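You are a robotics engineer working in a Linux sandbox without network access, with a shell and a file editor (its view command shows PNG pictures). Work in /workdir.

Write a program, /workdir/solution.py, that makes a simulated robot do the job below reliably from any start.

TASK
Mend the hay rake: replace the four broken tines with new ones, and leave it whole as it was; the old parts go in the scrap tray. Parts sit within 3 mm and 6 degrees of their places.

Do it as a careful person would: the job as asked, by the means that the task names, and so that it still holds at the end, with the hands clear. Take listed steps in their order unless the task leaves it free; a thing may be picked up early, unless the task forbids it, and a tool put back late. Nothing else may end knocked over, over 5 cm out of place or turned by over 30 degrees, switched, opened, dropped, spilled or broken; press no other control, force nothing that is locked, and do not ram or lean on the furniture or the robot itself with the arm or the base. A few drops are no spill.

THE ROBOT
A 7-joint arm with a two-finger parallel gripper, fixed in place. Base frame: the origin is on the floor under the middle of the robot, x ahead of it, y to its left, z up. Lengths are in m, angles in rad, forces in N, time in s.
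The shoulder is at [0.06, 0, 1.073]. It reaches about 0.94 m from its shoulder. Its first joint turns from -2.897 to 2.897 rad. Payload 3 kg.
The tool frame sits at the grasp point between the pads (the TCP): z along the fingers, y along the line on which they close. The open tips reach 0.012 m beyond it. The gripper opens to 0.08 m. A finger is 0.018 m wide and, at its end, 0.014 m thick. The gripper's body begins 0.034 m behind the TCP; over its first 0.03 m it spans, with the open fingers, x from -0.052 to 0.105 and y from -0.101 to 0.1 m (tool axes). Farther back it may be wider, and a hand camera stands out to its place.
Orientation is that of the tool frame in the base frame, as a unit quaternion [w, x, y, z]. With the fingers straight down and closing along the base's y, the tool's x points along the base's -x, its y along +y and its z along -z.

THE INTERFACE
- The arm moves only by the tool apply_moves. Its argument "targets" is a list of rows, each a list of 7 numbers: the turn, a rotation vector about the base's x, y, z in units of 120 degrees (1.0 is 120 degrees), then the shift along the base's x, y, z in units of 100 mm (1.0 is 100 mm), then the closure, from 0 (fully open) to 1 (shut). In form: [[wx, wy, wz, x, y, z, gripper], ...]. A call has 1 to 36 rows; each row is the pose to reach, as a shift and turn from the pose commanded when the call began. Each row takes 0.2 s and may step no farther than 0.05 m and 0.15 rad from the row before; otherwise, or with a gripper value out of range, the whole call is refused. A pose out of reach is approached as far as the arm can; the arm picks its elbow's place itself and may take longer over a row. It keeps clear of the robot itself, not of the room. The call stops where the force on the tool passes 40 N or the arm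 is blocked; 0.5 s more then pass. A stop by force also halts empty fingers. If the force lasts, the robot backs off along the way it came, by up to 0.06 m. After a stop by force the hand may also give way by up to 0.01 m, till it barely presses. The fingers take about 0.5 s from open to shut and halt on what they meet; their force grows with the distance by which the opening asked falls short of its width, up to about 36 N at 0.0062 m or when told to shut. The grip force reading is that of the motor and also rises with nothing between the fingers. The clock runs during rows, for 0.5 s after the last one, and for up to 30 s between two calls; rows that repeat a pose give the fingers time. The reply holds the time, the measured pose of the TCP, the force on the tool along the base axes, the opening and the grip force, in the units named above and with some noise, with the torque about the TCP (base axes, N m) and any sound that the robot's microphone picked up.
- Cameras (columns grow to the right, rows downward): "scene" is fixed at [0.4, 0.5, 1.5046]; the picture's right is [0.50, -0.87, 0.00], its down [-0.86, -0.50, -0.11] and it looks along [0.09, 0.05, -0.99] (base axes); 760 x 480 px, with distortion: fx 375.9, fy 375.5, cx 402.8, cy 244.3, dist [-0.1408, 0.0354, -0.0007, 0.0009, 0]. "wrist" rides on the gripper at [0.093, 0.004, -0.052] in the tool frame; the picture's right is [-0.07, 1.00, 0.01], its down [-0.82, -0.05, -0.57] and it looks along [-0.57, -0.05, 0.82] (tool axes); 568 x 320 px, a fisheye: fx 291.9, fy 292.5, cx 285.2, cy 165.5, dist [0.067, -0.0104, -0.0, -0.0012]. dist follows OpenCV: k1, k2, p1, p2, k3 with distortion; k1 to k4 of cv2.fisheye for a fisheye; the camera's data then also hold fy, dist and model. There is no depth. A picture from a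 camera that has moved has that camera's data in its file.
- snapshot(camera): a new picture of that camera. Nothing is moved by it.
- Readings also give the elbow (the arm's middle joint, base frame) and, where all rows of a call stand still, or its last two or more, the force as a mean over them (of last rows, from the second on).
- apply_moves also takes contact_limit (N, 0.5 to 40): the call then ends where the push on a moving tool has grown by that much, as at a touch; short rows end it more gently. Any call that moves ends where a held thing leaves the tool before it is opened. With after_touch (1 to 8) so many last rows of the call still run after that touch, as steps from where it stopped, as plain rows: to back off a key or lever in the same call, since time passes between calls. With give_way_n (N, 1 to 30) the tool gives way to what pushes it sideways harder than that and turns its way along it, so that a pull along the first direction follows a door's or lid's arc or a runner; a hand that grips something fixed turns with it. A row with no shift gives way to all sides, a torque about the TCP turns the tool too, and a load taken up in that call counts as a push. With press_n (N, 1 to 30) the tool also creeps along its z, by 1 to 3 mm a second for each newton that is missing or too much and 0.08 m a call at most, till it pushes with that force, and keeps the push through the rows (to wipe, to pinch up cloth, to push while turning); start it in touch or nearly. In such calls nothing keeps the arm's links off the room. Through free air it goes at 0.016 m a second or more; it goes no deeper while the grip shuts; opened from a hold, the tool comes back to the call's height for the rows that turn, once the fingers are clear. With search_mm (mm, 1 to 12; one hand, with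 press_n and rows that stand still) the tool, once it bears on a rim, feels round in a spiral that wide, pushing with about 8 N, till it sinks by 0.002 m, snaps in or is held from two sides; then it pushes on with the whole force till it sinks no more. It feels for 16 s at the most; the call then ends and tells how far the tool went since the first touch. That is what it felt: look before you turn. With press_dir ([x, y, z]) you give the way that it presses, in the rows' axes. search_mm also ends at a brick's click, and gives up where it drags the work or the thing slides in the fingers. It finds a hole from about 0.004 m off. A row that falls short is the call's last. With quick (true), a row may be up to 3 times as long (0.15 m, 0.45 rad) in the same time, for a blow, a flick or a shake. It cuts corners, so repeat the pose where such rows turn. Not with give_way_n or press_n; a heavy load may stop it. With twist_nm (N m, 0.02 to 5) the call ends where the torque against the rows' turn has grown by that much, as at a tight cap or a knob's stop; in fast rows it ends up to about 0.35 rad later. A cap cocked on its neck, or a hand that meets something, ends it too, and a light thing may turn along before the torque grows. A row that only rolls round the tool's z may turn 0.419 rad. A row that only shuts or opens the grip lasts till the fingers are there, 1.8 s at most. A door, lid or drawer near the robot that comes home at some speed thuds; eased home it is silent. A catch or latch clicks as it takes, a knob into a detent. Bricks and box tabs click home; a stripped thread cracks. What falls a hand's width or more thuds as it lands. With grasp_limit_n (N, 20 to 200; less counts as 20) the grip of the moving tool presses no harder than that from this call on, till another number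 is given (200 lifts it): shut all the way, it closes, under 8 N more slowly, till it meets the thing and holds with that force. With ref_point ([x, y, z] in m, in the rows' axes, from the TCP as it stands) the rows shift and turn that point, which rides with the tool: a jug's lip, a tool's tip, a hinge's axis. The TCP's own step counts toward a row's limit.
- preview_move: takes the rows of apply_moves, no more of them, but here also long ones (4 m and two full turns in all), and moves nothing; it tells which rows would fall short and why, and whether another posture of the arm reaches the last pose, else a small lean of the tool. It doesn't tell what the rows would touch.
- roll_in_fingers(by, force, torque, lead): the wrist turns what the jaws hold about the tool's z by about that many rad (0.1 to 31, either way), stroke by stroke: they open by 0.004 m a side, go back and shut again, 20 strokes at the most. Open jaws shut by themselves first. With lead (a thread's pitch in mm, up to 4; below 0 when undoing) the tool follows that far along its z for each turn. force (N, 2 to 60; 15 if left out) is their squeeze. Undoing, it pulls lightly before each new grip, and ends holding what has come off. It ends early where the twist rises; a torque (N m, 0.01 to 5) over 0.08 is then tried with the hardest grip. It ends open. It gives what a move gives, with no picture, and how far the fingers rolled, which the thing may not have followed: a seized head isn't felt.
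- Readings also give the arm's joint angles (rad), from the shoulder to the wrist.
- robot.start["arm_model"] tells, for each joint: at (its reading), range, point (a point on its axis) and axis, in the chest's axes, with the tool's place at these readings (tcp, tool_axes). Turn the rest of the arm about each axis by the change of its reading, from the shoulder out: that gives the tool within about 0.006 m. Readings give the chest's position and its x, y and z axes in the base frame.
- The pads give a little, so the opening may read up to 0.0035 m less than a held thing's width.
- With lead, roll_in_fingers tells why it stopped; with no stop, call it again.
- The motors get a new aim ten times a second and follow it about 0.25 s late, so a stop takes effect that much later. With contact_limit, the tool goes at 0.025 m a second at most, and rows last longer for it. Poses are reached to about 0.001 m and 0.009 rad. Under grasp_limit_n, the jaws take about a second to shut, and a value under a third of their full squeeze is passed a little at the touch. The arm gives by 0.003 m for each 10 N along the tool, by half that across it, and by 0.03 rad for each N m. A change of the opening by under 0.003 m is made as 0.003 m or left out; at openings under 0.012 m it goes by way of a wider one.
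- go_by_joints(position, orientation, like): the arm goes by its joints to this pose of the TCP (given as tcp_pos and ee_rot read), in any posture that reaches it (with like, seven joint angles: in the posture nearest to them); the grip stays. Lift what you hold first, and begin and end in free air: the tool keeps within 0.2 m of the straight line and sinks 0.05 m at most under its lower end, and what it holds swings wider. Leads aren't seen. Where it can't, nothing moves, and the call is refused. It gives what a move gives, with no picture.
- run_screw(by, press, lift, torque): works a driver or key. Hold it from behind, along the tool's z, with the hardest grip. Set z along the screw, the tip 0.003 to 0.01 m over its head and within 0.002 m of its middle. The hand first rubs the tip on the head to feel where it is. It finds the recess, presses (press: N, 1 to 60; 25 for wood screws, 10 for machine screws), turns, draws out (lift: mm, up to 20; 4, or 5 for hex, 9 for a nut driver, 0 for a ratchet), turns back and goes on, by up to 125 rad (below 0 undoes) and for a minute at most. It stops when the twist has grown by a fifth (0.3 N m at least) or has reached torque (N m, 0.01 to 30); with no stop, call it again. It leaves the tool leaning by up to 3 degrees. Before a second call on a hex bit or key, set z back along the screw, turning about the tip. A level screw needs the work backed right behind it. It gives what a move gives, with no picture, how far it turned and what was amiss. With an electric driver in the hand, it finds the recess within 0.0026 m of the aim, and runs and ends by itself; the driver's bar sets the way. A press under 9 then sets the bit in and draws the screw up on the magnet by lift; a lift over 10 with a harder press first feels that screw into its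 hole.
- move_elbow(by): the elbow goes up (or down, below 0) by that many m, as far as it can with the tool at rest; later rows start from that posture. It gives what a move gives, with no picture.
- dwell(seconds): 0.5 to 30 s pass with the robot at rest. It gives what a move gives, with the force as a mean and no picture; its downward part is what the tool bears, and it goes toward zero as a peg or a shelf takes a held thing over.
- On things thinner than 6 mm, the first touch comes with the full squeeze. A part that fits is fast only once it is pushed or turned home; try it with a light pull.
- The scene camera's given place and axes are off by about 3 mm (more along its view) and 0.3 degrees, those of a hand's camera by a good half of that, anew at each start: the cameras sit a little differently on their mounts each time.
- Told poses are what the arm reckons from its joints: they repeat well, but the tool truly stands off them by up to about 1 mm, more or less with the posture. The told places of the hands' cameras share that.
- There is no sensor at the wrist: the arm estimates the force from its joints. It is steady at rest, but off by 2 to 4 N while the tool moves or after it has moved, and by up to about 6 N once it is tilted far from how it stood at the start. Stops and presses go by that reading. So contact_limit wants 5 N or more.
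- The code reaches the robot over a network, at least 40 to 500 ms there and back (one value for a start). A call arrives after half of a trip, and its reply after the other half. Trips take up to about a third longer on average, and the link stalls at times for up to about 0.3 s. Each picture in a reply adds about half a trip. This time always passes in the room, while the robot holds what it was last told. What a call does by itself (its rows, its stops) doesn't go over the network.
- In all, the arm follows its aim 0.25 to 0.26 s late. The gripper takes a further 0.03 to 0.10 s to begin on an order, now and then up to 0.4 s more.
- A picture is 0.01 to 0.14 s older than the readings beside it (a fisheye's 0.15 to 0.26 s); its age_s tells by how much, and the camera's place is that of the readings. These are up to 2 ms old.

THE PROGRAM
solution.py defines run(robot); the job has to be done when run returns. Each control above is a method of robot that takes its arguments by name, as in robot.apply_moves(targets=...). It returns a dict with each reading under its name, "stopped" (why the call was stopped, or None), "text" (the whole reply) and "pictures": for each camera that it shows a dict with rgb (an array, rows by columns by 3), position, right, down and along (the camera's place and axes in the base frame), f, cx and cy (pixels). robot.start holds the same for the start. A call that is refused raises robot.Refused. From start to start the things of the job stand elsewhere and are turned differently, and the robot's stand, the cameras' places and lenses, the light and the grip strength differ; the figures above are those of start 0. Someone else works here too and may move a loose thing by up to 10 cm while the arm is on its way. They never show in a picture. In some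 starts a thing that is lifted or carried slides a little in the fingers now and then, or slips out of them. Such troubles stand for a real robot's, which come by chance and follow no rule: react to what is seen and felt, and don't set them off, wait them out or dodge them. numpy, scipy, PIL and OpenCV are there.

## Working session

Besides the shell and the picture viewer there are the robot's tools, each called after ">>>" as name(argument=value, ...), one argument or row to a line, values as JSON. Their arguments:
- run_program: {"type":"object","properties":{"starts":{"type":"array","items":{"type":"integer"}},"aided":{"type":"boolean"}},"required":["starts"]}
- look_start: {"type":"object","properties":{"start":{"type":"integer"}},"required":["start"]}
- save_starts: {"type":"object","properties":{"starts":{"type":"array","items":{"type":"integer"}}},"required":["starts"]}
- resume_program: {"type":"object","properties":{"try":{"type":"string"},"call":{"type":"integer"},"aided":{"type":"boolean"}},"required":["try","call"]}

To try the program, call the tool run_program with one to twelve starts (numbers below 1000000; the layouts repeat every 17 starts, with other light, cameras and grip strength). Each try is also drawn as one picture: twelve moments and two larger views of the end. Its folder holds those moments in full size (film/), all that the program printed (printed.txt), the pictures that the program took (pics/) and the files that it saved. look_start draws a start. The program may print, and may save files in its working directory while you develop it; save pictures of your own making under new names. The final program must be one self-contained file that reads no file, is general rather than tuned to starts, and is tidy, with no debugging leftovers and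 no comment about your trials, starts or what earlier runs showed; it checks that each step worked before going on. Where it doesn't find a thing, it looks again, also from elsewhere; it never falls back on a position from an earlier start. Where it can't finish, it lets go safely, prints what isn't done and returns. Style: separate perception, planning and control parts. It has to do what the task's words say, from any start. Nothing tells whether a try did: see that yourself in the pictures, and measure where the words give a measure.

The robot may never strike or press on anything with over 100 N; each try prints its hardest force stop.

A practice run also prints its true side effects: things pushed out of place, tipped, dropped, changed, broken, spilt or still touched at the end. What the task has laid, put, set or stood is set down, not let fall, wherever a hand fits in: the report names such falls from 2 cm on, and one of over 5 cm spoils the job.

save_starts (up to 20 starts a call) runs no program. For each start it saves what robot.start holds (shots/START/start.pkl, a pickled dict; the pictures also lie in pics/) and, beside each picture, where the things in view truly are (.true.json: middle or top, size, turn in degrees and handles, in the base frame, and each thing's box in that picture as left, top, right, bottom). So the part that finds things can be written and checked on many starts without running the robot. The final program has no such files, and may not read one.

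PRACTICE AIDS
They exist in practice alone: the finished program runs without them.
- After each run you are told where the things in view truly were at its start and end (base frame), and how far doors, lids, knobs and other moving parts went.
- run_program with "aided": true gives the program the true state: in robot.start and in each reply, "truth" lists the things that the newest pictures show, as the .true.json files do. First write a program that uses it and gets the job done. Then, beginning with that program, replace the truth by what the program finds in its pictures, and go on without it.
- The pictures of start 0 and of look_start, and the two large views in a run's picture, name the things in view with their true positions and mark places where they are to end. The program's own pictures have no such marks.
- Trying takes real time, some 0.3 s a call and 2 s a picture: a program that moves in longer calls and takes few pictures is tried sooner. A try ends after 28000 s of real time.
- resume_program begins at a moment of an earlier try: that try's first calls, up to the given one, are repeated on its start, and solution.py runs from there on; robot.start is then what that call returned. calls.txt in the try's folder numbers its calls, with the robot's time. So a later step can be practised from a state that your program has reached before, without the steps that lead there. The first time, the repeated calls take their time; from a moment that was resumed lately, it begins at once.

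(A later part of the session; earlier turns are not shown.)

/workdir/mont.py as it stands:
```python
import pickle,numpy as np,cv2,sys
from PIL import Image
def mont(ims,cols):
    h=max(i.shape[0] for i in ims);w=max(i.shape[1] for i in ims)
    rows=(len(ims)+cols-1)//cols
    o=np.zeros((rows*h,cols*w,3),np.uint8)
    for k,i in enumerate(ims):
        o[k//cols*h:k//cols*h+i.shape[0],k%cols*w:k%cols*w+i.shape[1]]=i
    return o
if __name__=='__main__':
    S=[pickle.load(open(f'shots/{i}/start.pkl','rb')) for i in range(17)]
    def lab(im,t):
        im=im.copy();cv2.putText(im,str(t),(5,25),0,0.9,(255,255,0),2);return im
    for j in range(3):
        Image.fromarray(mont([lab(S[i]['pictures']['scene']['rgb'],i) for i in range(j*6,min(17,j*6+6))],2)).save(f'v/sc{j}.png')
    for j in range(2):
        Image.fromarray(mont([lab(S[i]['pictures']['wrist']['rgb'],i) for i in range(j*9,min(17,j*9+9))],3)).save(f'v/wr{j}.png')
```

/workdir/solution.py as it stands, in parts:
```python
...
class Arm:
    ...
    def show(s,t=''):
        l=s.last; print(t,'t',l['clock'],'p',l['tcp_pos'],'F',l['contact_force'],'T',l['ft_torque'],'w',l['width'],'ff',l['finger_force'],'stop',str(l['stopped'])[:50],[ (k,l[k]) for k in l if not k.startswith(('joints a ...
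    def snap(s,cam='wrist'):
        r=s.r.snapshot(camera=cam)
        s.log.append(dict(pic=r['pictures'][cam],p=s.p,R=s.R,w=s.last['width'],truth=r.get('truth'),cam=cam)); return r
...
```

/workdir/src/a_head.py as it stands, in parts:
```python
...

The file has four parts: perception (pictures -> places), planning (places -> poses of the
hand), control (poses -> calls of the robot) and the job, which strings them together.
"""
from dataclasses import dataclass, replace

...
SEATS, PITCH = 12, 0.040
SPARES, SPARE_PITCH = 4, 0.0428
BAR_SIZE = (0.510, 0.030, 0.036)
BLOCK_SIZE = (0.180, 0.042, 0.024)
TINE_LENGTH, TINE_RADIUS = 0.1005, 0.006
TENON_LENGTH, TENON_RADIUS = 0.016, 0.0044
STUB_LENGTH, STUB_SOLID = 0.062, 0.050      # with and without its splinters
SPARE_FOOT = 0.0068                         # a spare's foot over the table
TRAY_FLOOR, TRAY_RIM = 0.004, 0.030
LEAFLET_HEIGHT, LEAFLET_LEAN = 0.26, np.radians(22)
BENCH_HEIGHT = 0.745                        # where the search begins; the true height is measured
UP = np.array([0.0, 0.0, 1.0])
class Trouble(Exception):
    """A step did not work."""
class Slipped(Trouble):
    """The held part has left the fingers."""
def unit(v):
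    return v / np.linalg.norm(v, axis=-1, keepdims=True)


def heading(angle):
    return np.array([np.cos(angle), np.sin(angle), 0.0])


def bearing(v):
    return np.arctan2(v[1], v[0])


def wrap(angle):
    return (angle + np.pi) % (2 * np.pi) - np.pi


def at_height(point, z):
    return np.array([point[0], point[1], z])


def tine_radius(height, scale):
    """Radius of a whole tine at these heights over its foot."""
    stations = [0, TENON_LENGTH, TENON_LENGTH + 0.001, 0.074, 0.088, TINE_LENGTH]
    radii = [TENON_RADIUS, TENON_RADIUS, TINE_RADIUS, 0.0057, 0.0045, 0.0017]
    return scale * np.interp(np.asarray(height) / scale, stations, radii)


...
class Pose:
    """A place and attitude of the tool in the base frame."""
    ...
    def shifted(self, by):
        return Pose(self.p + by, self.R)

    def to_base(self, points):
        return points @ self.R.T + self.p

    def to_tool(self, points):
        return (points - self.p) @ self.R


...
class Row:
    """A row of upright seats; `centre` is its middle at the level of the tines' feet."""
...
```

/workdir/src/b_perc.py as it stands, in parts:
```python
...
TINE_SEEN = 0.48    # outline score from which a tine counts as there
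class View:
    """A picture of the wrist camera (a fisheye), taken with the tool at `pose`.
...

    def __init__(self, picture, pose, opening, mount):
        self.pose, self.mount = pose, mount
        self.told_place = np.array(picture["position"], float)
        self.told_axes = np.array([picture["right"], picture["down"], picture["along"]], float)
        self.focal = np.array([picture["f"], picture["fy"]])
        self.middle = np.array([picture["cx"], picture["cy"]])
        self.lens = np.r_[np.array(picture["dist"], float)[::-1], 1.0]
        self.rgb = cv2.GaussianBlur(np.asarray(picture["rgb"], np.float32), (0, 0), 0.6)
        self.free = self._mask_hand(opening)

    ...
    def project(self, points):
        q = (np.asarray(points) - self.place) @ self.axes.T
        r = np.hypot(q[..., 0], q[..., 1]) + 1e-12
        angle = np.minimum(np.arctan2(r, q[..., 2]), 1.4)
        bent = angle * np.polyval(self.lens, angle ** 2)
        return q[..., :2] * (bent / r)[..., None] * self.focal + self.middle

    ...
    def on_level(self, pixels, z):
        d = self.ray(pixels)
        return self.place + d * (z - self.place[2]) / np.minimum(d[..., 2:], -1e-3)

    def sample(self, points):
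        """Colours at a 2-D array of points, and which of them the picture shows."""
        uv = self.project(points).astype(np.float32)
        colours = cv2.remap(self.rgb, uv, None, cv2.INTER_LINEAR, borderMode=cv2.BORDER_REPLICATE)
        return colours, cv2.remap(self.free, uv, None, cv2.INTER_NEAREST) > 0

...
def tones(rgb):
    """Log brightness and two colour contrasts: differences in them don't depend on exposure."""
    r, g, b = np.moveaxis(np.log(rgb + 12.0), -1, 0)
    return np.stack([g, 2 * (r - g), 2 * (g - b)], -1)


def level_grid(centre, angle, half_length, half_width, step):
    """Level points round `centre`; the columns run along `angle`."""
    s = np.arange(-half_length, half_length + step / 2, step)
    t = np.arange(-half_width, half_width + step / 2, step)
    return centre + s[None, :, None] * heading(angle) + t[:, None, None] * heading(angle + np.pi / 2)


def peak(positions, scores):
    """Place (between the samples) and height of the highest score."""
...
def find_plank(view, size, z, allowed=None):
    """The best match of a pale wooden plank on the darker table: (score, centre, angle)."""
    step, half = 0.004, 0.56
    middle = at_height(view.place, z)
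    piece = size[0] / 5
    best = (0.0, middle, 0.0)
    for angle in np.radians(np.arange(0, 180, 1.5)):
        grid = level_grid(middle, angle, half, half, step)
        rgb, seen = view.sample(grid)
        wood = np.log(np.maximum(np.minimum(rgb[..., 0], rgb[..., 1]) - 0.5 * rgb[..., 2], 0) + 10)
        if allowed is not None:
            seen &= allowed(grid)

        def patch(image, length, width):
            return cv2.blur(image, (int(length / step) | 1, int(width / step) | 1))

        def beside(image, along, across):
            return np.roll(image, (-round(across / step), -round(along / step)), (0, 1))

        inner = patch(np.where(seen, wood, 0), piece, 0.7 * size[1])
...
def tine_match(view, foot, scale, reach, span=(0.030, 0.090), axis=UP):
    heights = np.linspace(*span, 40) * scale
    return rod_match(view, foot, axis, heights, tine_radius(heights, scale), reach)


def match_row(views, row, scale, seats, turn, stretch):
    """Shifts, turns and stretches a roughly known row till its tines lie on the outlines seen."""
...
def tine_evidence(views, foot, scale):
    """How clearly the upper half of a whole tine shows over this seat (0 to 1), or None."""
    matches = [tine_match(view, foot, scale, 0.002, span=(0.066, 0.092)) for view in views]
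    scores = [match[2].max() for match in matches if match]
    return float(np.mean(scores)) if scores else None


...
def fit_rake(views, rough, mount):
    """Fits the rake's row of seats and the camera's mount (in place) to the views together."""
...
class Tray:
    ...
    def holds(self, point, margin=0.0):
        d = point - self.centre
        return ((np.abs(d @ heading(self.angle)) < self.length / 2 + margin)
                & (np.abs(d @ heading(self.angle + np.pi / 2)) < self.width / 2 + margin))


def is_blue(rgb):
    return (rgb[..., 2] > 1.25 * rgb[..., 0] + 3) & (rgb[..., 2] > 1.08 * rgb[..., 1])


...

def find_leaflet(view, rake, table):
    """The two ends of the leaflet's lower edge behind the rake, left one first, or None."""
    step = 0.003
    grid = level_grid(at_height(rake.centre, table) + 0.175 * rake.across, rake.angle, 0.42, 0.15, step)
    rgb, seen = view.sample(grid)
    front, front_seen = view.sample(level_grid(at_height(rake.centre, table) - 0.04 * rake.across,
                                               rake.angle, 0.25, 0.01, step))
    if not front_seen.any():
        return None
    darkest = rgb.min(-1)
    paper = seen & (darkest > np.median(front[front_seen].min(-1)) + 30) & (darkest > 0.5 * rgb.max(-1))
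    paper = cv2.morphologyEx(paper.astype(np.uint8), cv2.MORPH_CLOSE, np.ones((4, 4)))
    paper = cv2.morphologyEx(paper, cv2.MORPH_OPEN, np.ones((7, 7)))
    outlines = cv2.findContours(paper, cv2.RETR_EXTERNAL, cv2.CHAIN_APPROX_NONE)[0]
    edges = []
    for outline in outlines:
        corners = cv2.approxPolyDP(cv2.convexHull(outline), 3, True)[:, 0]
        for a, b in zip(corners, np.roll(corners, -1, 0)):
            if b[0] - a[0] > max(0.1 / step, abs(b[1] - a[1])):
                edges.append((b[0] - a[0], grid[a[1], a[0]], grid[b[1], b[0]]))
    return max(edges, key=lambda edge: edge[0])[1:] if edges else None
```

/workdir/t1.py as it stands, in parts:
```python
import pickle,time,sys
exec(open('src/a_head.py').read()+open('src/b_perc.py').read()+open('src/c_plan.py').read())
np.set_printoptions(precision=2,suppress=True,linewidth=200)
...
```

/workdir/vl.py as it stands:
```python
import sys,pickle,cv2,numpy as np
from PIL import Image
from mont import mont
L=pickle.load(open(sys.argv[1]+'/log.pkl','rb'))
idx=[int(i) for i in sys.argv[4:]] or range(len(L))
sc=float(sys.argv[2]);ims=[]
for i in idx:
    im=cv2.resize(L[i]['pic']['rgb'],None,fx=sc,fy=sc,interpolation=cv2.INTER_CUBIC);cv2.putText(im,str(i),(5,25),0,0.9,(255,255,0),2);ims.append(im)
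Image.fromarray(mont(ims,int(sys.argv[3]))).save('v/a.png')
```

```bash
cd /workdir; python3 - <<'E'
s=open('src/b_perc.py').read()
s=s.replace("""        if allowed is not None:
""","""        lengthwise = np.ones((1, 7))    # wipes out the tines and clamps that cross the plank
        wood = cv2.morphologyEx(cv2.morphologyEx(wood, cv2.MORPH_OPEN, lengthwise), cv2.MORPH_CLOSE, lengthwise)
        if allowed is not None:
""")
i=s.index("def find_leaflet");
s=s[:i]+'''def find_leaflet(view, rake, table):
    """Points on the table along the lower edge of the leaflet behind the rake."""
    step = 0.003
    base = at_height(rake.centre, table)
    grid = level_grid(base + 0.14 * rake.across, rake.angle, 0.36, 0.105, step)
    rgb, seen = view.sample(grid)
    front, front_seen = view.sample(level_grid(base - 0.04 * rake.across, rake.angle, 0.25, 0.01, step))
    if not front_seen.any():
        return np.zeros((0, 3))
    darkest = rgb.min(-1)
    paper = seen & (darkest > np.median(front[front_seen].min(-1)) + 35) & (darkest > 0.5 * rgb.max(-1))
    paper = cv2.morphologyEx(paper.astype(np.uint8), cv2.MORPH_CLOSE, np.ones((3, 3)))
    paper = cv2.morphologyEx(paper, cv2.MORPH_OPEN, np.ones((9, 9)), borderType=cv2.BORDER_CONSTANT, borderValue=0)
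    columns = np.flatnonzero(paper.any(0))[::3]
    return grid[paper.argmax(0)[columns], columns]


def locate_tine(views, foot, scale):
    """Where the upright tine near `foot` stands, from views in different directions, or None."""
    sides, offsets = [], []
    for view in views:
        match = tine_match(view, foot, scale, 0.007, span=(0.026, 0.085))
        if match and match[2].max() > TINE_SEEN:
            sides.append(match[0][:2])
            offsets.append(peak(*match[1:])[0])
    if len(sides) < 2 or np.linalg.svd(sides, compute_uv=False)[1] < 0.4:
        return None
    shift = np.linalg.lstsq(sides, offsets, rcond=None)[0]
    foot = foot + at_height(shift, 0)
    if np.abs(sides @ shift - offsets).max() > 0.0015 or (tine_evidence(views, foot, scale) or 0) < TINE_SEEN:
        return None
    return foot


def find_hole(view, mouth, scale):
    """The pixel in the middle of the dark, empty seat near `mouth`, or None."""
    step = 0.00025
    grid = level_grid(mouth, 0.0, 0.011, 0.011, step)
    rgb, seen = view.sample(grid)
    distance = np.linalg.norm(grid - mouth, axis=-1)
    if not seen[distance < 0.008].all():
        return None
    grey = rgb[..., 1]
    wood, dark = np.median(grey[distance > 0.007]), np.percentile(grey[distance < 0.006], 8)
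    if dark > 0.55 * wood:
        return None
    _, labels, stats, _ = cv2.connectedComponentsWithStats((grey < 0.62 * wood + 0.38 * dark).astype(np.uint8))
    blob = np.argmax(np.bincount(labels[distance < 0.006], minlength=2)[1:]) + 1
    if not 0.6 < stats[blob, cv2.CC_STAT_AREA] * step ** 2 / (np.pi * (TENON_RADIUS * scale) ** 2) < 1.8:
        return None
    return view.project(grid[labels == blob].mean(0))


def find_foot(view, foot, axis, scale):
    """How far the held tine's foot seems to have moved along its axis, or None."""
    step, reach = 0.0004, 0.022
    radius = TENON_RADIUS * scale
    side = unit(np.cross(axis, foot - view.place))
    rises = np.arange(-reach - 0.008, reach + 0.008, step)
    spine = foot + rises[:, None] * axis + radius * np.cross(axis, side)
    rgb, _ = view.sample(spine[:, None] + np.linspace(-0.007, 0.007, 29)[:, None] * side)
    strip = tones(rgb)
    middle, left, right = strip[:, 12:17].mean(1), strip[:, :2].mean(1), strip[:, -2:].mean(1)
    stands_out = np.sqrt(np.linalg.norm(middle - left, axis=-1) * np.linalg.norm(middle - right, axis=-1))
    stands_out = uniform_filter1d(stands_out / (stands_out + 0.2), 12)
    edge = 2 * np.linalg.norm(gaussian_filter1d(middle, 1.3, axis=0, order=1), axis=-1)
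    scores = edge / (edge + 0.12) + np.roll(stands_out, -12) - np.roll(stands_out, 12)
    inside = np.abs(rises) < reach
    rise, score = peak(rises[inside], scores[inside])
    return rise if score > 0.6 else None


def stubs_in_tray(view, tray, scale):
    """How many stubs' worth of the tray's floor is covered."""
    step = 0.001
    grid = level_grid(tray.centre + (TRAY_FLOOR + TINE_RADIUS) * UP, tray.angle,
                      tray.length / 2 + 0.02, tray.width / 2 + 0.02, step)
    rgb, seen = view.sample(grid)
    blue = (is_blue(rgb) & seen).astype(np.uint8)
    if not blue.any():
        return 0.0
    inside = cv2.fillConvexPoly(np.zeros_like(blue), cv2.convexHull(cv2.findNonZero(blue)), 1)
    blueness = np.log((rgb[..., 2] + 12) / (rgb[..., 0] + 12))
    covered = (blueness < 0.4 * np.median(blueness[blue > 0])) & seen & (cv2.erode(inside, np.ones((7, 7))) > 0)
    covered = cv2.morphologyEx(covered.astype(np.uint8), cv2.MORPH_OPEN, np.ones((4, 4)))
    return covered.sum() * step ** 2 / (2 * TINE_RADIUS * STUB_SOLID * scale ** 2)
'''
open('src/b_perc.py','w').write(s)
s=open('src/a_head.py').read()
s=s.replace("SPARES, SPARE_PITCH = 4, 0.0428","SPARES, SPARE_PITCH = 4, 0.0429").replace("SPARE_FOOT = 0.0068 ","SPARE_FOOT = 0.0065 ").replace("from dataclasses import dataclass, replace","from dataclasses import dataclass, field, replace")
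open('src/a_head.py','w').write(s)
E
cat > src/c_plan.py <<'E'


# ======================================================================================
# Planning
# ======================================================================================

WIDE, NARROW = 0.080, 0.021     # openings of the fingers: to look, and to go between tines
SHOULDER = np.array([0.06, 0.0, 1.073])
FINGERS_DOWN = np.diag([-1.0, 1.0, -1.0])

# The hand as boxes in the tool frame, each by its lowest and highest corner.
PALM = ((-0.019, -0.101, -0.050), (0.019, 0.101, -0.034))
HAND = [PALM,
        ((-0.023, -0.101, -0.065), (0.023, 0.101, -0.050)),
        ((-0.027, -0.101, -0.085), (0.027, 0.101, -0.065)),
        ((-0.032, -0.101, -0.125), (0.032, 0.101, -0.085)),
        ((-0.052, -0.017, -0.083), (0.000, 0.017, -0.044)),     # housing on its back
        ((0.077, -0.022, -0.087), (0.117, 0.022, -0.045)),      # camera
        ((0.000, -0.010, -0.100), (0.090, 0.010, -0.068)),      # camera's bracket
        ((-0.046, -0.085, -0.160), (0.046, 0.046, -0.105)),     # flange
        ((-0.052, -0.052, -0.280), (0.052, 0.052, -0.160))]     # wrist


def finger_boxes(opening):
    slices = [(-0.006, 0.012, 0.0, 0.0165, 0.009), (-0.012, -0.006, 0.003, 0.0205, 0.0095),
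              (-0.018, -0.012, 0.003, 0.0235, 0.010), (-0.034, -0.018, 0.003, 0.026, 0.0105)]
    boxes = []
    for z0, z1, inner, outer, half in slices:
        boxes.append(((-half, opening / 2 + inner, z0), (half, opening / 2 + outer, z1)))
        boxes.append(((-half, -opening / 2 - outer, z0), (half, -opening / 2 - inner, z1)))
    return boxes


def hand_corners(opening):
    return np.array([[box[i][0], box[j][1], box[k][2]] for box in HAND + finger_boxes(opening)
                     for i in (0, 1) for j in (0, 1) for k in (0, 1)])


@dataclass
class Part:
    """A new tine or a stub, in the base frame or, while it is held, in the tool frame."""
    whole: bool
    foot: np.ndarray
    axis: np.ndarray
    length: float

    @property
    def ends(self):
        return np.array([self.foot, self.foot + self.length * self.axis])

    def in_tool(self, pose):
        return replace(self, foot=pose.to_tool(self.foot), axis=self.axis @ pose.R)

    def in_base(self, pose):
        return replace(self, foot=pose.to_base(self.foot), axis=pose.R @ self.axis)


def balls(points, radius):
    points = np.reshape(points, (-1, 3))
    return np.column_stack([points, np.broadcast_to(radius, len(points))])


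@dataclass
class Site:
    """What is known of the things on the table."""
    rake: Row
    seats: list                                     # per seat: "whole", "stub" or "empty"
    leaflet: np.ndarray = field(default_factory=lambda: np.zeros((0, 3)))
    tray: Tray = None
    block: Row = None
    spares: list = field(default_factory=list)      # the block's seats that hold a tine

    @property
    def scale(self):
        return self.rake.pitch / PITCH

    @property
    def bar_top(self):
        return self.rake.centre[2] + TENON_LENGTH * self.scale

    @property
    def table(self):
        return self.bar_top - BAR_SIZE[2] * self.scale

    @property
    def tips(self):
        return self.rake.centre[2] + TINE_LENGTH * self.scale

    def mouth(self, seat):
        return at_height(self.rake.seat(seat), self.bar_top)

    def obstacles(self, without=None):
        """Everything on the table as balls (x, y, z, radius), but for the tine at `without`."""
        rake, scale = self.rake, self.scale
        standing = [(rake.seat(i), state) for i, state in enumerate(self.seats) if state != "empty"]
        standing += [(self.block.seat(i), "whole") for i in self.spares]
        found = []
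        for foot, state in standing:
            if without is None or np.linalg.norm((foot - without)[:2]) > 0.015:
                heights = np.arange((TINE_LENGTH - 0.002 if state == "whole" else STUB_LENGTH - 0.005) * scale,
                                    TENON_LENGTH, -0.003)
                found.append(balls(foot + heights[:, None] * UP, tine_radius(heights, scale)))
        under_top = at_height(rake.centre, self.bar_top - 0.007)
        found.append(balls(level_grid(under_top, rake.angle, BAR_SIZE[0] * scale / 2, 0.008, 0.008), 0.008))
        for sign in (1, -1):
            clamp = under_top + sign * 4 * rake.pitch * rake.along
            found.append(balls(level_grid(clamp, rake.angle, 0.008, 0.024, 0.008), 0.008))
            found.append(balls(level_grid(at_height(clamp, self.table), rake.angle, 0.008, 0.048, 0.008), 0.009))
        for rise in np.arange(0, LEAFLET_HEIGHT, 0.015):
            found.append(balls(self.leaflet + rise * (UP + np.tan(LEAFLET_LEAN) * rake.across), 0.008))
        if self.block:
            top = at_height(self.block.centre, self.table + BLOCK_SIZE[2] - 0.008)
            found.append(balls(level_grid(top, self.block.angle, 0.085, 0.015, 0.01), 0.010))
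        if self.tray:
            tray = self.tray
            a, b = heading(tray.angle) * tray.length / 2, heading(tray.angle + np.pi / 2) * tray.width / 2
            t = np.linspace(-1, 1, 24)[:, None]
            rim = tray.centre + np.concatenate([a + t * b, -a + t * b, b + t * a, -b + t * a])
            found += [balls(rim + z * UP, 0.007) for z in (TRAY_RIM - 0.006, TRAY_RIM / 2)]
        return np.concatenate(found)


def clearance(pose, opening, obstacles, floor):
    """The least distance of the hand from the obstacles and from the level `floor`."""
    least = pose.to_base(hand_corners(opening))[:, 2].min() - floor
    points = pose.to_tool(obstacles[:, :3])
    near = np.all((points > (-0.09, -0.14, -0.32)) & (points < (0.155, 0.14, 0.05)), axis=1)
    if near.any():
        boxes = np.array(HAND + finger_boxes(opening))
        out = np.maximum(boxes[:, 0] - points[near, None], points[near, None] - boxes[:, 1])
        gaps = np.linalg.norm(np.maximum(out, 0), axis=-1) + np.minimum(out.max(-1), 0)
        least = min(least, (gaps.min(1) - obstacles[near, 3]).min())
    return least


def attitude(yaw, lean=0.0, roll=0.0):
    """The hand with its camera facing `yaw`; with lean > 0 the fingers point that way too."""
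    return Rotation.from_euler("ZXY", [yaw, roll, -lean]).as_matrix() @ FINGERS_DOWN


def tilt_and_yaw(pose):
    """Splits an attitude into a tilt (a rotation vector) and a yaw within the wrist's range."""
    normal = np.cross(-UP, pose.R[:, 2])
    tilt = normal / np.sinc(np.arctan2(np.linalg.norm(normal), -pose.R[2, 2]) / np.pi)
    yaw = bearing(Rotation.from_rotvec(-tilt).apply(-pose.R[:, 0]))
    middle = bearing(pose.p - SHOULDER) + np.pi / 4
    return tilt, middle + wrap(yaw - middle)


def wrist_turn(pose):
    """How far the hand is turned from facing away from the shoulder."""
    return tilt_and_yaw(pose)[1] - bearing(pose.p - SHOULDER)


def reachable(pose):
    """Whether the arm gets there with the elbow still bent and the wrist within its range."""
    to_shoulder = SHOULDER - (pose.p - 0.207 * pose.R[:, 2])
    axial = to_shoulder @ pose.R[:, 2]
    stretch = np.hypot(axial, np.sqrt(to_shoulder @ to_shoulder - axial ** 2) - 0.088)
    if not 0.24 < stretch < 0.695:
        return False
    forearm = np.arccos((0.393 ** 2 + stretch ** 2 - 0.327 ** 2) / (2 * 0.393 * stretch)) + 0.212
    bend = np.arccos(-axial / stretch) - forearm
    return -0.45 < bend < 2.6 and -1.85 < wrist_turn(pose) < 3.4


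def raised(pose, level, opening, held=None):
    """The pose, lifted as far as needed to keep the hand and its load above `level`."""
    points = hand_corners(opening)
    if held:
        points = np.concatenate([points, held.ends, [held.foot - 0.015 * held.axis]])
    return pose.shifted(max(0.0, level - pose.to_base(points)[:, 2].min()) * UP)


def between(start, goal, step=0.035, turn=0.11):
    """Poses in even steps from `start` (left out) to `goal`."""
    (tilt0, yaw0), (tilt1, yaw1) = tilt_and_yaw(start), tilt_and_yaw(goal)
    angle = np.hypot(np.linalg.norm(tilt1 - tilt0), yaw1 - yaw0)
    count = int(max(np.linalg.norm(goal.p - start.p) / step, angle / turn)) + 1
    return [Pose(start.p + t * (goal.p - start.p),
                 Rotation.from_rotvec(tilt0 + t * (tilt1 - tilt0)).as_matrix() @ attitude(yaw0 + t * (yaw1 - yaw0)))
            for t in np.arange(1, count + 1) / count]


def plan_route(site, start, goal, opening, held):
    """A way over the tines: its first pose is straight above `start`, its last above `goal`."""
    obstacles = site.obstacles()
    for level in site.tips + np.arange(0.012, 0.2, 0.03):
        first, last = raised(start, level, opening, held), raised(goal, level, opening, held)
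        way = [first] + [raised(pose, level, opening, held) for pose in between(first, last)]
        if all(clearance(pose, opening, obstacles, site.table) > 0.008 for pose in way):
            break
    return way


def plan_look(site, camera, target, yaw, distance, lean=0.0, roll=0.0):
    """A free pose from which the camera sees `target`, as near to the wished one as can be."""
    place, sight = camera
    obstacles = site.obstacles()
    outward = wrap(bearing(target - SHOULDER) - yaw)
    options = sorted(((more, swing, farther) for more in np.arange(0, 0.8, 0.08) for swing in (0, 0.3, 0.6, 1)
                      for farther in (0, 0.02, 0.05, 0.1)), key=lambda o: o[0] + o[1] + 4 * o[2])
    for more, swing, farther in options:
        R = attitude(yaw + swing * outward, lean + more, roll)
        pose = raised(Pose(target - R @ (place + (distance + farther) * sight), R), site.tips + 0.013, WIDE)
        if reachable(pose) and clearance(pose, WIDE, obstacles, site.table) > 0.011:
            return pose
    raise Trouble("there is no free place to look from")


def usable(site, pose, held=None):
    return reachable(pose) and reachable(raised(pose, site.tips + 0.012, NARROW, held))


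def roomiest(site, poses, obstacles, enough, held=None):
    """Of these poses the one with the most room (up to `enough`) and the least contortion."""
    best = (-np.inf, None)
    for pose in poses:
        if usable(site, pose, held):
            room = min(clearance(pose, NARROW, obstacles, site.table), enough)
            merit = room - 0.002 * (1 + pose.R[2, 2]) - 0.0003 * abs(wrist_turn(pose))
            if merit > best[0]:
                best = (merit, pose)
    return best


def grips_round(point, lean, step=3):
    """Poses that have `point` in the middle of the pads, from all sides."""
    turned = [attitude(yaw, lean) for yaw in np.radians(np.arange(0, 360, step))]
    return [Pose(point - 0.004 * R[:, 2], R) for R in turned]


def plan_stub_grip(site, seat):
    """Upright and askew between the neighbours if the arm reaches that, else leaning in from the front."""
    foot = site.rake.seat(seat)
    obstacles = site.obstacles(without=foot)
    top = foot + STUB_SOLID * site.scale * UP
    poses = grips_round(top - 0.007 * UP, 0.0, step=1)
    for lean in np.radians([-50, -55, -60, -65]):
        for yaw in site.rake.angle - np.pi / 2 + np.radians([-6, -3, 0, 3, 6]):
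            R = attitude(yaw, lean)
            poses.append(Pose(top - 0.009 * UP - 0.005 * R[:, 2], R))
    merit, pose = roomiest(site, poses, obstacles, 0.006)
    if merit < -0.003:
        raise Trouble(f"the hand does not fit in at seat {seat + 1}")
    return pose


def grip_height(site, lean):
    """Where a standing tine is held, over its foot: as low as the palm allows."""
    return TINE_LENGTH * site.scale - 0.032 + 0.02 * abs(np.sin(lean))


def plan_spare_grip(site, foot, seat):
    """A grip on the tine that stands at `foot`, with which it can also be set into `seat`."""
    at_block, at_rake = site.obstacles(without=foot), site.obstacles(without=site.rake.seat(seat))
    best = (-0.002, None)
    for lean in np.radians([0, 6, 12, 18, -12, -18, 24, -24]):
        lift = grip_height(site, lean) * UP
        put, _ = roomiest(site, grips_round(site.rake.seat(seat) + lift, lean), at_rake, 0.007)
        take, pose = roomiest(site, grips_round(foot + lift, lean), at_block, 0.007)
        if min(put, take) > best[0]:
            best = (min(put, take), pose)
        if best[0] > 0.0035:
            break
    if best[1] is None:
        raise Trouble(f"no grip on a new tine suits seat {seat + 1}")
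    return best[1]


def plan_seating(site, foot, held):
    """The pose in which the held tine stands upright with its foot at `foot`."""
    lean = np.arctan2(-held.axis[0], -held.axis[2])
    turned = [attitude(yaw, lean) for yaw in np.radians(np.arange(0, 360, 2))]
    merit, pose = roomiest(site, [Pose(foot - R @ held.foot, R) for R in turned],
                           site.obstacles(without=foot), 0.008, held)
    if merit < -0.003:
        raise Trouble("the hand has no room to set the tine")
    return pose


def plan_laying(site, held, lane):
    """A pose that puts the held part as flat as can be on the tray's floor, in lane 0 to 3."""
    tray, obstacles = site.tray, site.obstacles()
    floor = site.table + TRAY_FLOOR
    spot = tray.centre + (lane - 1.5) * 0.017 * heading(tray.angle + np.pi / 2)
    options = []
    for yaw in tray.angle + np.radians(np.arange(0, 360, 15)):
        for lean in np.radians(np.arange(-60, 35, 5)):
            R = attitude(yaw, lean)
            low, high = sorted(held.ends @ R.T, key=lambda end: end[2])
            run = at_height(high - low, 0)
            if np.linalg.norm(run) < 0.2 * held.length:
                continue
            for slide in (0.0, -0.02, 0.02):
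                landing = spot - (held.length / 2 + slide) * unit(run)
                if tray.holds(landing, -0.014) and tray.holds(landing + held.length * unit(run), -0.014):
                    pose = Pose(at_height(landing, floor + TENON_RADIUS) - low, R)
                    cost = (max((high - low)[2] / 2, 0.016) + 0.003 * abs(np.sin(yaw - tray.angle))
                            + 0.03 * abs(slide) + 0.002 * (1 + R[2, 2]) + 0.0005 * abs(wrist_turn(pose)))
                    options.append((cost, pose))
    for _, pose in sorted(options, key=lambda option: option[0]):
        if usable(site, pose, held) and clearance(pose, NARROW, obstacles, floor + 0.010) > 0.004:
            return pose
    raise Trouble("the hand has no room in the tray")
E
cat > src/d_ctrl.py <<'E'


# ======================================================================================
# Control
# ======================================================================================

class Arm:
    """Moves the robot and keeps its latest readings."""

    def __init__(self, robot):
        self.robot, self.reply = robot, robot.start
        self.closure = float(np.clip(1 - self.opening / WIDE, 0, 1))
        self.held = None
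        self.sounds = ""
        self.mount = np.zeros(6)
        picture = robot.start["pictures"]["wrist"]
        self.camera = (self.pose.to_tool(np.array(picture["position"])), np.array(picture["along"]) @ self.pose.R)

    @property
    def pose(self):
        w, x, y, z = self.reply["ee_rot"]
        return Pose(np.array(self.reply["tcp_pos"], float), Rotation.from_quat([x, y, z, w]).as_matrix())

    @property
    def opening(self):
        return self.reply["width"]

    @property
    def force(self):
        return np.array(self.reply.get("mean force", self.reply["contact_force"]), float)

    def look(self):
        picture = self.robot.snapshot(camera="wrist")["pictures"]["wrist"]
        return View(picture, self.pose, self.opening, self.mount)

    def follow(self, poses, **limits):
        """Goes through the poses, a row each. Tells whether something stopped the hand."""
        for first in range(0, len(poses), 36):
            here = self.pose
            rows = [[*(Rotation.from_matrix(pose.R @ here.R.T).as_rotvec() / np.radians(120)).tolist(),
                     *((pose.p - here.p) / 0.1).tolist(), self.closure] for pose in poses[first:first + 36]]
            self.reply = self.robot.apply_moves(targets=rows, **limits)
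            self.sounds += str(self.reply.get("heard", ""))
            stopped = self.reply["stopped"]
            if self.held and stopped:
                self.reply = self.robot.dwell(seconds=0.5)
                self.sounds += str(self.reply.get("heard", ""))
            if self.held and self.opening < 0.003:
                raise Slipped("the part slipped out of the fingers")
            if stopped:
                return True
        return False

    def rest(self):
        self.follow([self.pose])

    def move(self, goal, step=0.035):
        """Goes straight to `goal` through free air."""
        self.sweep(between(self.pose, goal, step))

    def sweep(self, way):
        if self.follow(way) or np.linalg.norm(self.pose.p - way[-1].p) > 0.008:
            raise Trouble("the hand did not get where it should")

    def shift(self, by, step=0.002, **limits):
        return self.follow(between(self.pose, self.pose.shifted(by), step), **limits)

    def feel(self, by):
        """Shifts slowly; tells whether the hand or its load touched something."""
        return self.shift(by, contact_limit=6)

    def steer_down(self, point, target, heights):
        """Lowers a point of the tool frame through these heights over `target`, trimming its aim.

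        The joints stick a little, so the aim is trimmed on the way rather than at rest.
        """
        for i, height in enumerate(heights):
            miss = target + height * UP - self.pose.to_base(point)
            if self.shift(miss * (1, 1, 1) if i == 0 else miss * (0.8, 0.8, 1), step=0.004, contact_limit=8):
                return True
        return False

    def open(self, opening):
        self.held = None
        if abs(1 - opening / WIDE - self.closure) > 1e-6:
            self.closure = 1 - opening / WIDE
            self.rest()

    def grip(self, part):
        """Shuts the fingers on a part and notes how it sits in them."""
        self.closure = 1.0
        self.rest()
        self.rest()
        if not 0.006 < self.opening < 0.015:
            self.open(NARROW)
            raise Trouble("the fingers did not find the part")
        held = part.in_tool(self.pose)
        self.held = replace(held, foot=held.foot * (1, 0, 1), axis=unit(held.axis * (1, 0, 1)))

    def press_home(self):
        """Pushes down, a little harder each time, till the part snaps in; then eases off."""
        self.sounds = ""
        idle = self.force * (0, 0, 0)
        for _ in range(16):
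            push = self.force - idle
            if "snap" in self.sounds or np.linalg.norm(push) > 34:
                break
            if self.shift(at_height(0.0001 * push, -0.002 if push[2] < 26 else -0.001), step=0.001):
                break
        self.shift(0.0003 * max(self.force[2] - 2, 0) * UP)
        return "snap" in self.sounds
E
cat > src/e_job.py <<'E'


# ======================================================================================
# The job
# ======================================================================================

class Job:
    def __init__(self, robot):
        self.arm = Arm(robot)
        self.site = None
        self.scrapped = 0

    # ---- getting about and looking

    def hover(self, goal):
        """Goes over the tines to straight above `goal`."""
        arm = self.arm
        way = plan_route(self.site, arm.pose, goal, arm.opening, arm.held)
        if way[0].p[2] - arm.pose.p[2] > 0.004:
            arm.move(way[0], step=0.02)
        arm.sweep(way[1:])

    def withdraw(self):
        arm = self.arm
        above = raised(arm.pose, self.site.tips + 0.013, WIDE, arm.held)
        if above.p[2] - arm.pose.p[2] > 0.004:
            arm.move(above, step=0.015)

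    def look_at(self, target, yaw, distance, lean=0.0, roll=0.0):
        arm = self.arm
        pose = plan_look(self.site, arm.camera, target, yaw, distance, lean, roll)
        self.withdraw()
        if not arm.held:
            arm.open(WIDE)
        self.hover(pose)
        pose = raised(pose, self.site.tips + 0.012, arm.opening, arm.held)
        if arm.pose.p[2] - pose.p[2] > 0.01:
            arm.move(pose)
        arm.rest()
        return arm.look()

    def look_down_on(self, target, distance):
        return self.look_at(target, bearing(target - SHOULDER), distance, lean=-0.5)

    def find_rake(self):
        """Looks round from high up, to both sides of where the hand is, till the rake is found."""
        arm = self.arm
        height = BENCH_HEIGHT + 0.41
        ahead = bearing(arm.pose.p - SHOULDER)
        arm.open(WIDE)
        for swing in np.radians([0, -25, 25, -50, 50, -75, 75, -100, 12, -12, 37, -37]):
            yaw = ahead + swing
            if abs(yaw) > 2.0:
                continue
            arm.move(Pose(at_height(arm.pose.p, height), arm.pose.R))
            arm.move(Pose(at_height(SHOULDER + 0.58 * heading(yaw), height), attitude(yaw, -0.3)))
            arm.rest()
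            if self.close_in_on_rake(arm.look()):
                return
        raise Trouble("the rake is nowhere to be seen")

    def close_in_on_rake(self, view):
        level = BENCH_HEIGHT + BAR_SIZE[2] - TENON_LENGTH
        score, centre, angle = find_plank(view, BAR_SIZE, level)
        if score < 0.22:
            return False
        self.site = Site(Row(centre + 0.2 * UP, angle, PITCH, SEATS), ["empty"] * SEATS)
        view = self.look_at(centre, angle + np.pi / 2, 0.5, lean=-0.4)
        score, centre, angle = find_plank(view, BAR_SIZE, level)
        if score < 0.3:
            return False
        rough = Row(centre, angle, PITCH, SEATS)
        self.site = Site(replace(rough, centre=centre + 0.02 * UP), ["whole"] * SEATS,
                         find_leaflet(view, rough, BENCH_HEIGHT))
        front = angle + np.pi / 2
        views = [self.look_at(rough.seat(i) + 0.06 * UP, front + swing, 0.21, roll=roll)
                 for i, swing, roll in ((2, 0.85, 0), (2, -0.85, 0), (5.5, 0, 0.4), (5.5, 0, -0.4),
                                        (9, 0.85, 0), (9, -0.85, 0))]
        rake = fit_rake(views, rough, self.arm.mount)
        if rake is None:
            self.arm.mount[:] = 0
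            return False
        whole = [(tine_evidence(views, rake.seat(i), rake.pitch / PITCH) or 0) > TINE_SEEN
                 for i in range(-1, SEATS + 1)]
        off = int(whole[-1]) - int(whole[0])    # a tine beyond an end: the row was counted one off
        rake = replace(rake, centre=rake.centre + off * rake.pitch * rake.along)
        self.site = Site(rake, ["whole" if there else "stub" for there in whole[1 + off:1 + off + SEATS]])
        self.site.leaflet = find_leaflet(view, rake, self.site.table)
        self.site.tray = find_tray(view, self.site.table)[0]
        self.overview = view
        return self.site.seats.count("stub") == SPARES

    def places_to_search(self, last):
        """Where a thing was last seen, then spots all along the front of the rake."""
        rake = self.site.rake
        spots = [at_height(rake.centre + s * rake.along - t * rake.across, self.site.table)
                 for t in (0.15, 0.28) for s in (0.0, 0.25, -0.25)]
        return spots if last is None else [at_height(last.centre, self.site.table)] + spots

    def find_tray(self):
        site = self.site
        for spot in self.places_to_search(site.tray):
            for distance in (0.3, 0.33):
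                view = self.look_down_on(spot, distance)
                tray, all_seen = find_tray(view, site.table)
                if tray is None:
                    break
                if all_seen and np.linalg.norm(tray.centre - spot) < 0.05:
                    site.tray = tray
                    return view
                spot = tray.centre
        raise Trouble("the tray is nowhere to be seen")

    def look_round(self, target, row, distance):
        """Two views of a place in a row, a right angle apart."""
        front = row.angle + np.pi / 2
        return [self.look_at(target + 0.055 * UP, front + swing, distance) for swing in (-0.78, 0.78)]

    def find_block(self):
        site, rake = self.site, self.site.rake

        def in_front(points):
            d = points - rake.centre
            return (((d @ rake.across < -0.035) | (np.abs(d @ rake.along) > 0.28)) & (np.abs(d @ rake.along) < 0.62))

        for spot in self.places_to_search(site.block):
            view = self.look_down_on(spot, 0.4)
            score, centre, angle = find_plank(view, BLOCK_SIZE, site.table + 0.018, in_front)
            if score < 0.35:
                continue
            block = Row(at_height(centre, site.table + SPARE_FOOT * site.scale), angle, SPARE_PITCH * site.scale, SPARES)
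            views = self.look_round(block.centre, block, 0.21)
            block = match_row(views + [view], block, site.scale, range(SPARES), turn=0.15, stretch=0.0)
            spares = [i for i in range(SPARES) if (tine_evidence(views, block.seat(i), site.scale) or 0) > TINE_SEEN]
            if spares:
                site.block, site.spares = block, spares
                return
        raise Trouble("no new tine is to be seen")

    # ---- the steps of the repair

    def take(self, part, pose):
        """Comes down on a part and grips it."""
        arm = self.arm
        arm.open(NARROW)
        if arm.steer_down(np.zeros(3), pose.p, np.array([0.8, 0.6, 0.3, 0]) * (arm.pose.p[2] - pose.p[2])):
            raise Trouble("something is in the way of the fingers")
        arm.grip(part)

    def pull_stub(self, seat):
        arm, site = self.arm, self.site
        pose = plan_stub_grip(site, seat)
        self.hover(pose)
        self.take(Part(False, site.rake.seat(seat), UP, STUB_LENGTH * site.scale), pose)
        if arm.shift(0.03 * UP):
            arm.open(NARROW)
            raise Trouble(f"the stub in seat {seat + 1} does not come out")
        site.seats[seat] = "empty"
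        self.withdraw()

    def scrap(self):
        arm, site = self.arm, self.site
        self.find_tray()
        pose = plan_laying(site, arm.held, self.scrapped % 4)
        self.hover(pose)
        arm.move(pose.shifted(0.04 * UP))
        arm.feel(pose.p - 0.001 * UP - arm.pose.p)
        arm.open(NARROW)
        self.scrapped += 1
        view = self.find_tray()
        stubs_in_tray(view, site.tray, site.scale)

    def take_spare(self, seat):
        arm, site = self.arm, self.site
        for _ in range(3):
            spare = max(site.spares, key=lambda i: site.block.seat(i) @ site.rake.across)
            foot = site.block.seat(spare)
            foot = locate_tine(self.look_round(foot, site.block, 0.16), foot, site.scale)
            if foot is not None:
                break
            self.find_block()
        else:
            raise Trouble("the new tine is not where it seemed to be")
        pose = plan_spare_grip(site, foot, seat)
        self.hover(pose)
        self.take(Part(True, foot, UP, TINE_LENGTH * site.scale), pose)
        site.spares.remove(spare)
        arm.shift(0.025 * UP, step=0.003)
        self.withdraw()

    def seat_tine(self, seat):
        arm, site = self.arm, self.site
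        mouth = site.mouth(seat)
        self.hover(plan_seating(site, site.rake.seat(seat), arm.held))
        arm.move(arm.pose.shifted(mouth + 0.035 * UP - arm.pose.to_base(arm.held.foot)), step=0.015)
        arm.steer_down(arm.held.foot, mouth, [0.025])
        arm.rest()
        view = arm.look()
        tine = arm.held.in_base(arm.pose)
        find_foot(view, tine.foot, tine.axis, site.scale)
        hole = find_hole(view, mouth, site.scale)
        if hole is not None:
            mouth = view.on_level(hole, mouth[2])
        ring = [np.zeros(3)] + [0.0014 * heading(a) for a in np.arange(6) * np.pi / 3]
        for offset in ring:
            arm.steer_down(arm.held.foot, mouth + offset, [0.011, 0.008, 0.0055, 0.003])
            arm.feel(-0.023 * UP)
            depth = mouth[2] - arm.pose.to_base(arm.held.foot)[2]
            print('peck', np.round(offset * 1000, 1), 'depth %.1f' % (depth * 1000), 'foot-mouth', np.round((arm.pose.to_base(arm.held.foot) - mouth) @ arm.pose.R * 1000, 1)[:2])  #DBG
            if depth > 0.009:
                break
            arm.shift(0.014 * UP, step=0.007)
        else:
            raise Trouble(f"the tine does not find seat {seat + 1}")
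        if not arm.press_home():
            print("no snap")
        arm.open(NARROW)
        site.seats[seat] = "whole"
        self.withdraw()

    def mend(self):
        self.find_rake()
        self.find_block()
        site = self.site
        broken = [i for i, state in enumerate(site.seats) if state == "stub"]
        for seat in broken:
            for other in range(seat, SEATS):
                if site.seats[other] != "stub":
                    break
                self.pull_stub(other)
                self.scrap()
            self.take_spare(seat)
            self.seat_tine(seat)


def run(robot):
    Job(robot).mend()
E
cat > src/z_dbg.py <<'E'


# ---------------- development only ----------------
import pickle as _pk, time as _tm, traceback as _tb
_LOG=[];_TXT=[]
np.set_printoptions(precision=4,suppress=True,linewidth=200)
def _say(*a): _TXT.append(' '.join(str(x) for x in a))
def _fmt(x):
    if isinstance(x,Pose):
        t,y=tilt_and_yaw(x);return 'Pose(%s yaw %.0f tilt %.0f)'%(x.p,np.degrees(y),np.degrees(np.linalg.norm(t)))
    if isinstance(x,View): return 'V%d'%x.idx
    if isinstance(x,(Site,Job,Arm)) or callable(x): return ''
    if isinstance(x,(list,tuple)): return '['+','.join(_fmt(y) for y in x[:8])+']'
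    if isinstance(x,np.ndarray) and x.size>8: return 'arr%s'%(x.shape,)
    if isinstance(x,(float,np.floating)): return '%.4f'%x
    if hasattr(x,'__dataclass_fields__'): return type(x).__name__+'('+' '.join(_fmt(getattr(x,k)) for k in x.__dataclass_fields__)+')'
    return str(x)
def _trace(f,name,pre=False):
    def g(*a,**k):
        if pre: _say('>>',name,*[_fmt(x) for x in a])
        t=_tm.process_time()
        try: r=f(*a,**k)
        except Trouble as e:
            _say('!!',name,repr(e)); raise
        if not pre: _say('  =',name,*[_fmt(x) for x in a],'->',_fmt(r),'(%.1fs)'%(_tm.process_time()-t))
        if name=='find_hole' and r is not None: _say('  hole-lattice',np.round((a[0].on_level(r,a[1][2])-a[1])@a[0].pose.R*1000,2))
        return r
    return g
for _n in list(globals()):
    if _n.startswith(('find_','locate_','fit_','stubs_in','plan_')) and _n not in('plan_route','plan_look'): globals()[_n]=_trace(globals()[_n],_n)
for _n,_f in list(vars(Job).items()):
    if callable(_f) and _n not in ('__init__','hover','withdraw','look_at','look_down_on','look_round','places_to_search'): setattr(Job,_n,_trace(_f,_n,True))
_vi=View.__init__
def _vinit(self,picture,pose,opening,mount,*a):
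    _vi(self,picture,pose,opening,mount,*a);self.idx=len(_LOG);_LOG.append(dict(pic=picture,p=pose.p,R=pose.R,w=opening,mount=mount,held=vars(a[0]) if a and a[0] else None))
View.__init__=_vinit
class _Proxy:
    def __init__(s,r): s._r=r;s.start=r.start;s.Refused=r.Refused;s.n=0
    def __getattr__(s,name):
        def f(**k):
            l=getattr(s._r,name)(**k);s.n+=1
            if name=='snapshot': _say('   #%d snap V%d'%(s.n,len(_LOG)))
            elif 'tcp_pos' in l:
                _say('   #%d'%s.n,name[:5],len(k.get('targets',[])),l['clock'],l['tcp_pos'],'F',l['contact_force'],'w',l['width'],'q',np.round(l['joint angles'],1),l.get('heard',''),('STOP '+str(l['stopped'])[:130]) if l['stopped'] else '')
            return l
        return f
_run=run;_print=print
def print(*a):
    _say('PRINT',*a)
    if not str(a[0]).startswith(('peck','dbg')): _print(*a)
def run(robot):
    p=_Proxy(robot)
    try: _run(p)
    except Exception: _say(_tb.format_exc());_print('CRASH',_tb.format_exc()[-300:])
    _print('pecks',sum(t.startswith('PRINT peck') for t in _TXT),'snaps',sum(' snap ' in t and 'snap V' not in t and t.startswith('   #') for t in _TXT),'troubles',sorted(set(t.split(' ',2)[2] for t in _TXT if t.startswith('!!'))))
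    open('trace.txt','w').write('\n'.join(_TXT)+'\n')
    for l in _LOG:
        l['pic']=dict(l['pic']);l['pic']['rgb']=cv2.imencode('.png',l['pic']['rgb'])[1]
    _pk.dump(_LOG,open('log.pkl','wb'))
E
cat > build.sh <<'E'
#!/bin/bash
cd /workdir
if [ "$1" = final ]; then cat src/[a-e]_*.py | grep -v '#DBG' > solution.py; else cat src/[a-e]_*.py $2 src/z_dbg.py > solution.py; fi
python3 -c "import solution"
E
chmod +x build.sh; sed -i '/fit_rake.dbg/d' src/b_perc.py; ./build.sh
sed -i "s/im=cv2.resize(L\[i\]\['pic'\]\['rgb'\]/r=L[i]['pic']['rgb'];r=r if r.ndim==3 else cv2.imdecode(r,1);im=cv2.resize(r/" vl.py; df -h /workdir | tail -1
```

```text
/dev/vda        252G  1.7G   80G   3% /
```

>>> run_program(
  starts=[3,5],
)

```text
start 3: the program ran to its end; ended at 287 s after 199 calls; force stops 0; side effects: hr tine5 is still touched; hr broken3 is still touched; picture: runs/010_start3/film.png
truly, at the start (base frame, m): tine middle [0.189, 0.732, 0.814], turned -46.0 degrees; tine middle [0.364, 0.332, 0.801], turned -88.0 degrees; tine middle [0.243, 0.677, 0.814], turned -46.0 degrees; tine middle [0.27, 0.649, 0.814], turned -46.0 degrees; tine middle [0.383, 0.295, 0.801], turned 42.0 degrees; tine middle [0.401, 0.257, 0.801], turned -37.0 degrees; tine middle [0.351, 0.565, 0.814], turned -46.0 degrees; tine middle [0.378, 0.537, 0.814], turned -46.0 degrees; tine middle [0.405, 0.51, 0.814], turned -46.0 degrees; tine middle [0.419, 0.22, 0.801], turned 18.0 degrees; tine middle [0.459, 0.454, 0.814], turned -46.0 degrees; tine middle [0.486, 0.426, 0.814], turned -46.0 degrees; broken tine middle [0.216, 0.705, 0.795], turned -46.0 degrees; broken tine middle [0.297, 0.621, 0.795], turned -46.0 degrees; broken tine middle [0.324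, 0.593, 0.795], turned -46.0 degrees; broken tine middle [0.432, 0.482, 0.795], turned -46.0 degrees
truly, at the end (base frame, m): tine middle [0.189, 0.732, 0.814], turned -46.0 degrees; tine middle [0.216, 0.705, 0.814], turned -68.0 degrees; tine middle [0.243, 0.677, 0.814], turned -46.0 degrees; tine middle [0.27, 0.649, 0.814], turned -46.0 degrees; tine middle [0.377, 0.296, 0.802], turned 42.0 degrees; tine middle [0.401, 0.257, 0.801], turned -37.0 degrees; tine middle [0.351, 0.565, 0.814], turned -46.0 degrees; tine middle [0.378, 0.537, 0.814], turned -46.0 degrees; tine middle [0.405, 0.51, 0.814], turned -46.0 degrees; tine middle [0.419, 0.22, 0.801], turned 18.0 degrees; tine middle [0.459, 0.454, 0.814], turned -46.0 degrees; tine middle [0.486, 0.426, 0.814], turned -46.0 degrees; broken tine middle [0.145, 0.596, 0.754], turned -61.0 degrees; broken tine middle [0.158, 0.538, 0.754], turned -119.0 degrees; broken tine middle [0.386, 0.293, 0.846], turned -82.0 degrees; broken tine middle [0.432, 0.482, 0.795], turned -46.0 degrees
CRASH ~~~~~^^^^^^^^^^^^^^^^^^^^^^^^^^^^^^^^^^^^^^^^^^^^^^^^^^^^^^
  File "solution.py", line 1145, in g
    try: r=f(*a,**k)
           ~^^^^^^^^
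  File "solution.py", line 1033, in take
    raise Trouble("something is in the way of the fingers")
<run_path>.Trouble: something is in the way of the fingers

pecks 2 snaps 1 troubles ["Trouble('something is in the way of the fingers')"]

start 5: the program ran to its end; ended at 416 s after 255 calls; force stops 1, the hardest at 40 N; side effects: hr tine2 is still touched; hr broken4 is still touched; picture: runs/010_start5/film.png
truly, at the start (base frame, m): tine middle [0.328, 0.79, 0.808], turned -43.0 degrees; tine middle [0.508, 0.395, 0.795], turned 150.0 degrees; tine middle [0.385, 0.737, 0.808], turned -43.0 degrees; tine middle [0.414, 0.711, 0.808], turned -43.0 degrees; tine middle [0.543, 0.372, 0.795], turned 71.0 degrees; tine middle [0.578, 0.349, 0.795], turned 96.0 degrees; tine middle [0.5, 0.631, 0.808], turned -43.0 degrees; tine middle [0.528, 0.605, 0.808], turned -43.0 degrees; tine middle [0.557, 0.578, 0.808], turned -43.0 degrees; tine middle [0.613, 0.326, 0.795], turned 13.0 degrees; tine middle [0.614, 0.525, 0.808], turned -43.0 degrees; tine middle [0.643, 0.499, 0.808], turned -43.0 degrees; broken tine middle [0.357, 0.764, 0.789], turned -43.0 degrees; broken tine middle [0.443, 0.684, 0.789], turned -43.0 degrees; broken tine middle [0.471, 0.658, 0.789], turned -43.0 degrees; broken tine middle [0.586, 0.552, 0.789], turned -43.0 degrees
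truly, at the end (base frame, m): tine middle [0.328, 0.79, 0.808], turned -43.0 degrees; tine middle [0.509, 0.39, 0.795], turned 152.0 degrees; tine middle [0.385, 0.737, 0.808], turned -43.0 degrees; tine middle [0.414, 0.711, 0.808], turned -43.0 degrees; tine middle [0.471, 0.658, 0.808], turned 135.0 degrees; tine middle [0.443, 0.684, 0.808], turned 164.0 degrees; tine middle [0.5, 0.631, 0.808], turned -43.0 degrees; tine middle [0.528, 0.605, 0.808], turned -43.0 degrees; tine middle [0.557, 0.578, 0.808], turned -43.0 degrees; tine middle [0.357, 0.764, 0.808], turned 95.0 degrees; tine middle [0.614, 0.525, 0.808], turned -43.0 degrees; tine middle [0.643, 0.499, 0.808], turned -43.0 degrees; broken tine middle [0.262, 0.682, 0.748], turned -13.0 degrees; broken tine middle [0.32, 0.701, 0.748], turned 36.0 degrees; broken tine middle [0.291, 0.68, 0.752], turned 50.0 degrees; broken tine middle [0.506, 0.399, 0.84], turned -99.0 degrees
CRASH ~~~~~^^^^^^^^^^^^^^^^^^^^^^^^^^^^^^^^^^^^^^^^^^^^^^^^^^^^^^
  File "solution.py", line 1145, in g
    try: r=f(*a,**k)
           ~^^^^^^^^
  File "solution.py", line 1033, in take
    raise Trouble("something is in the way of the fingers")
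<run_path>.Trouble: something is in the way of the fingers

pecks 3 snaps 3 troubles ["Trouble('something is in the way of the fingers')"]
```

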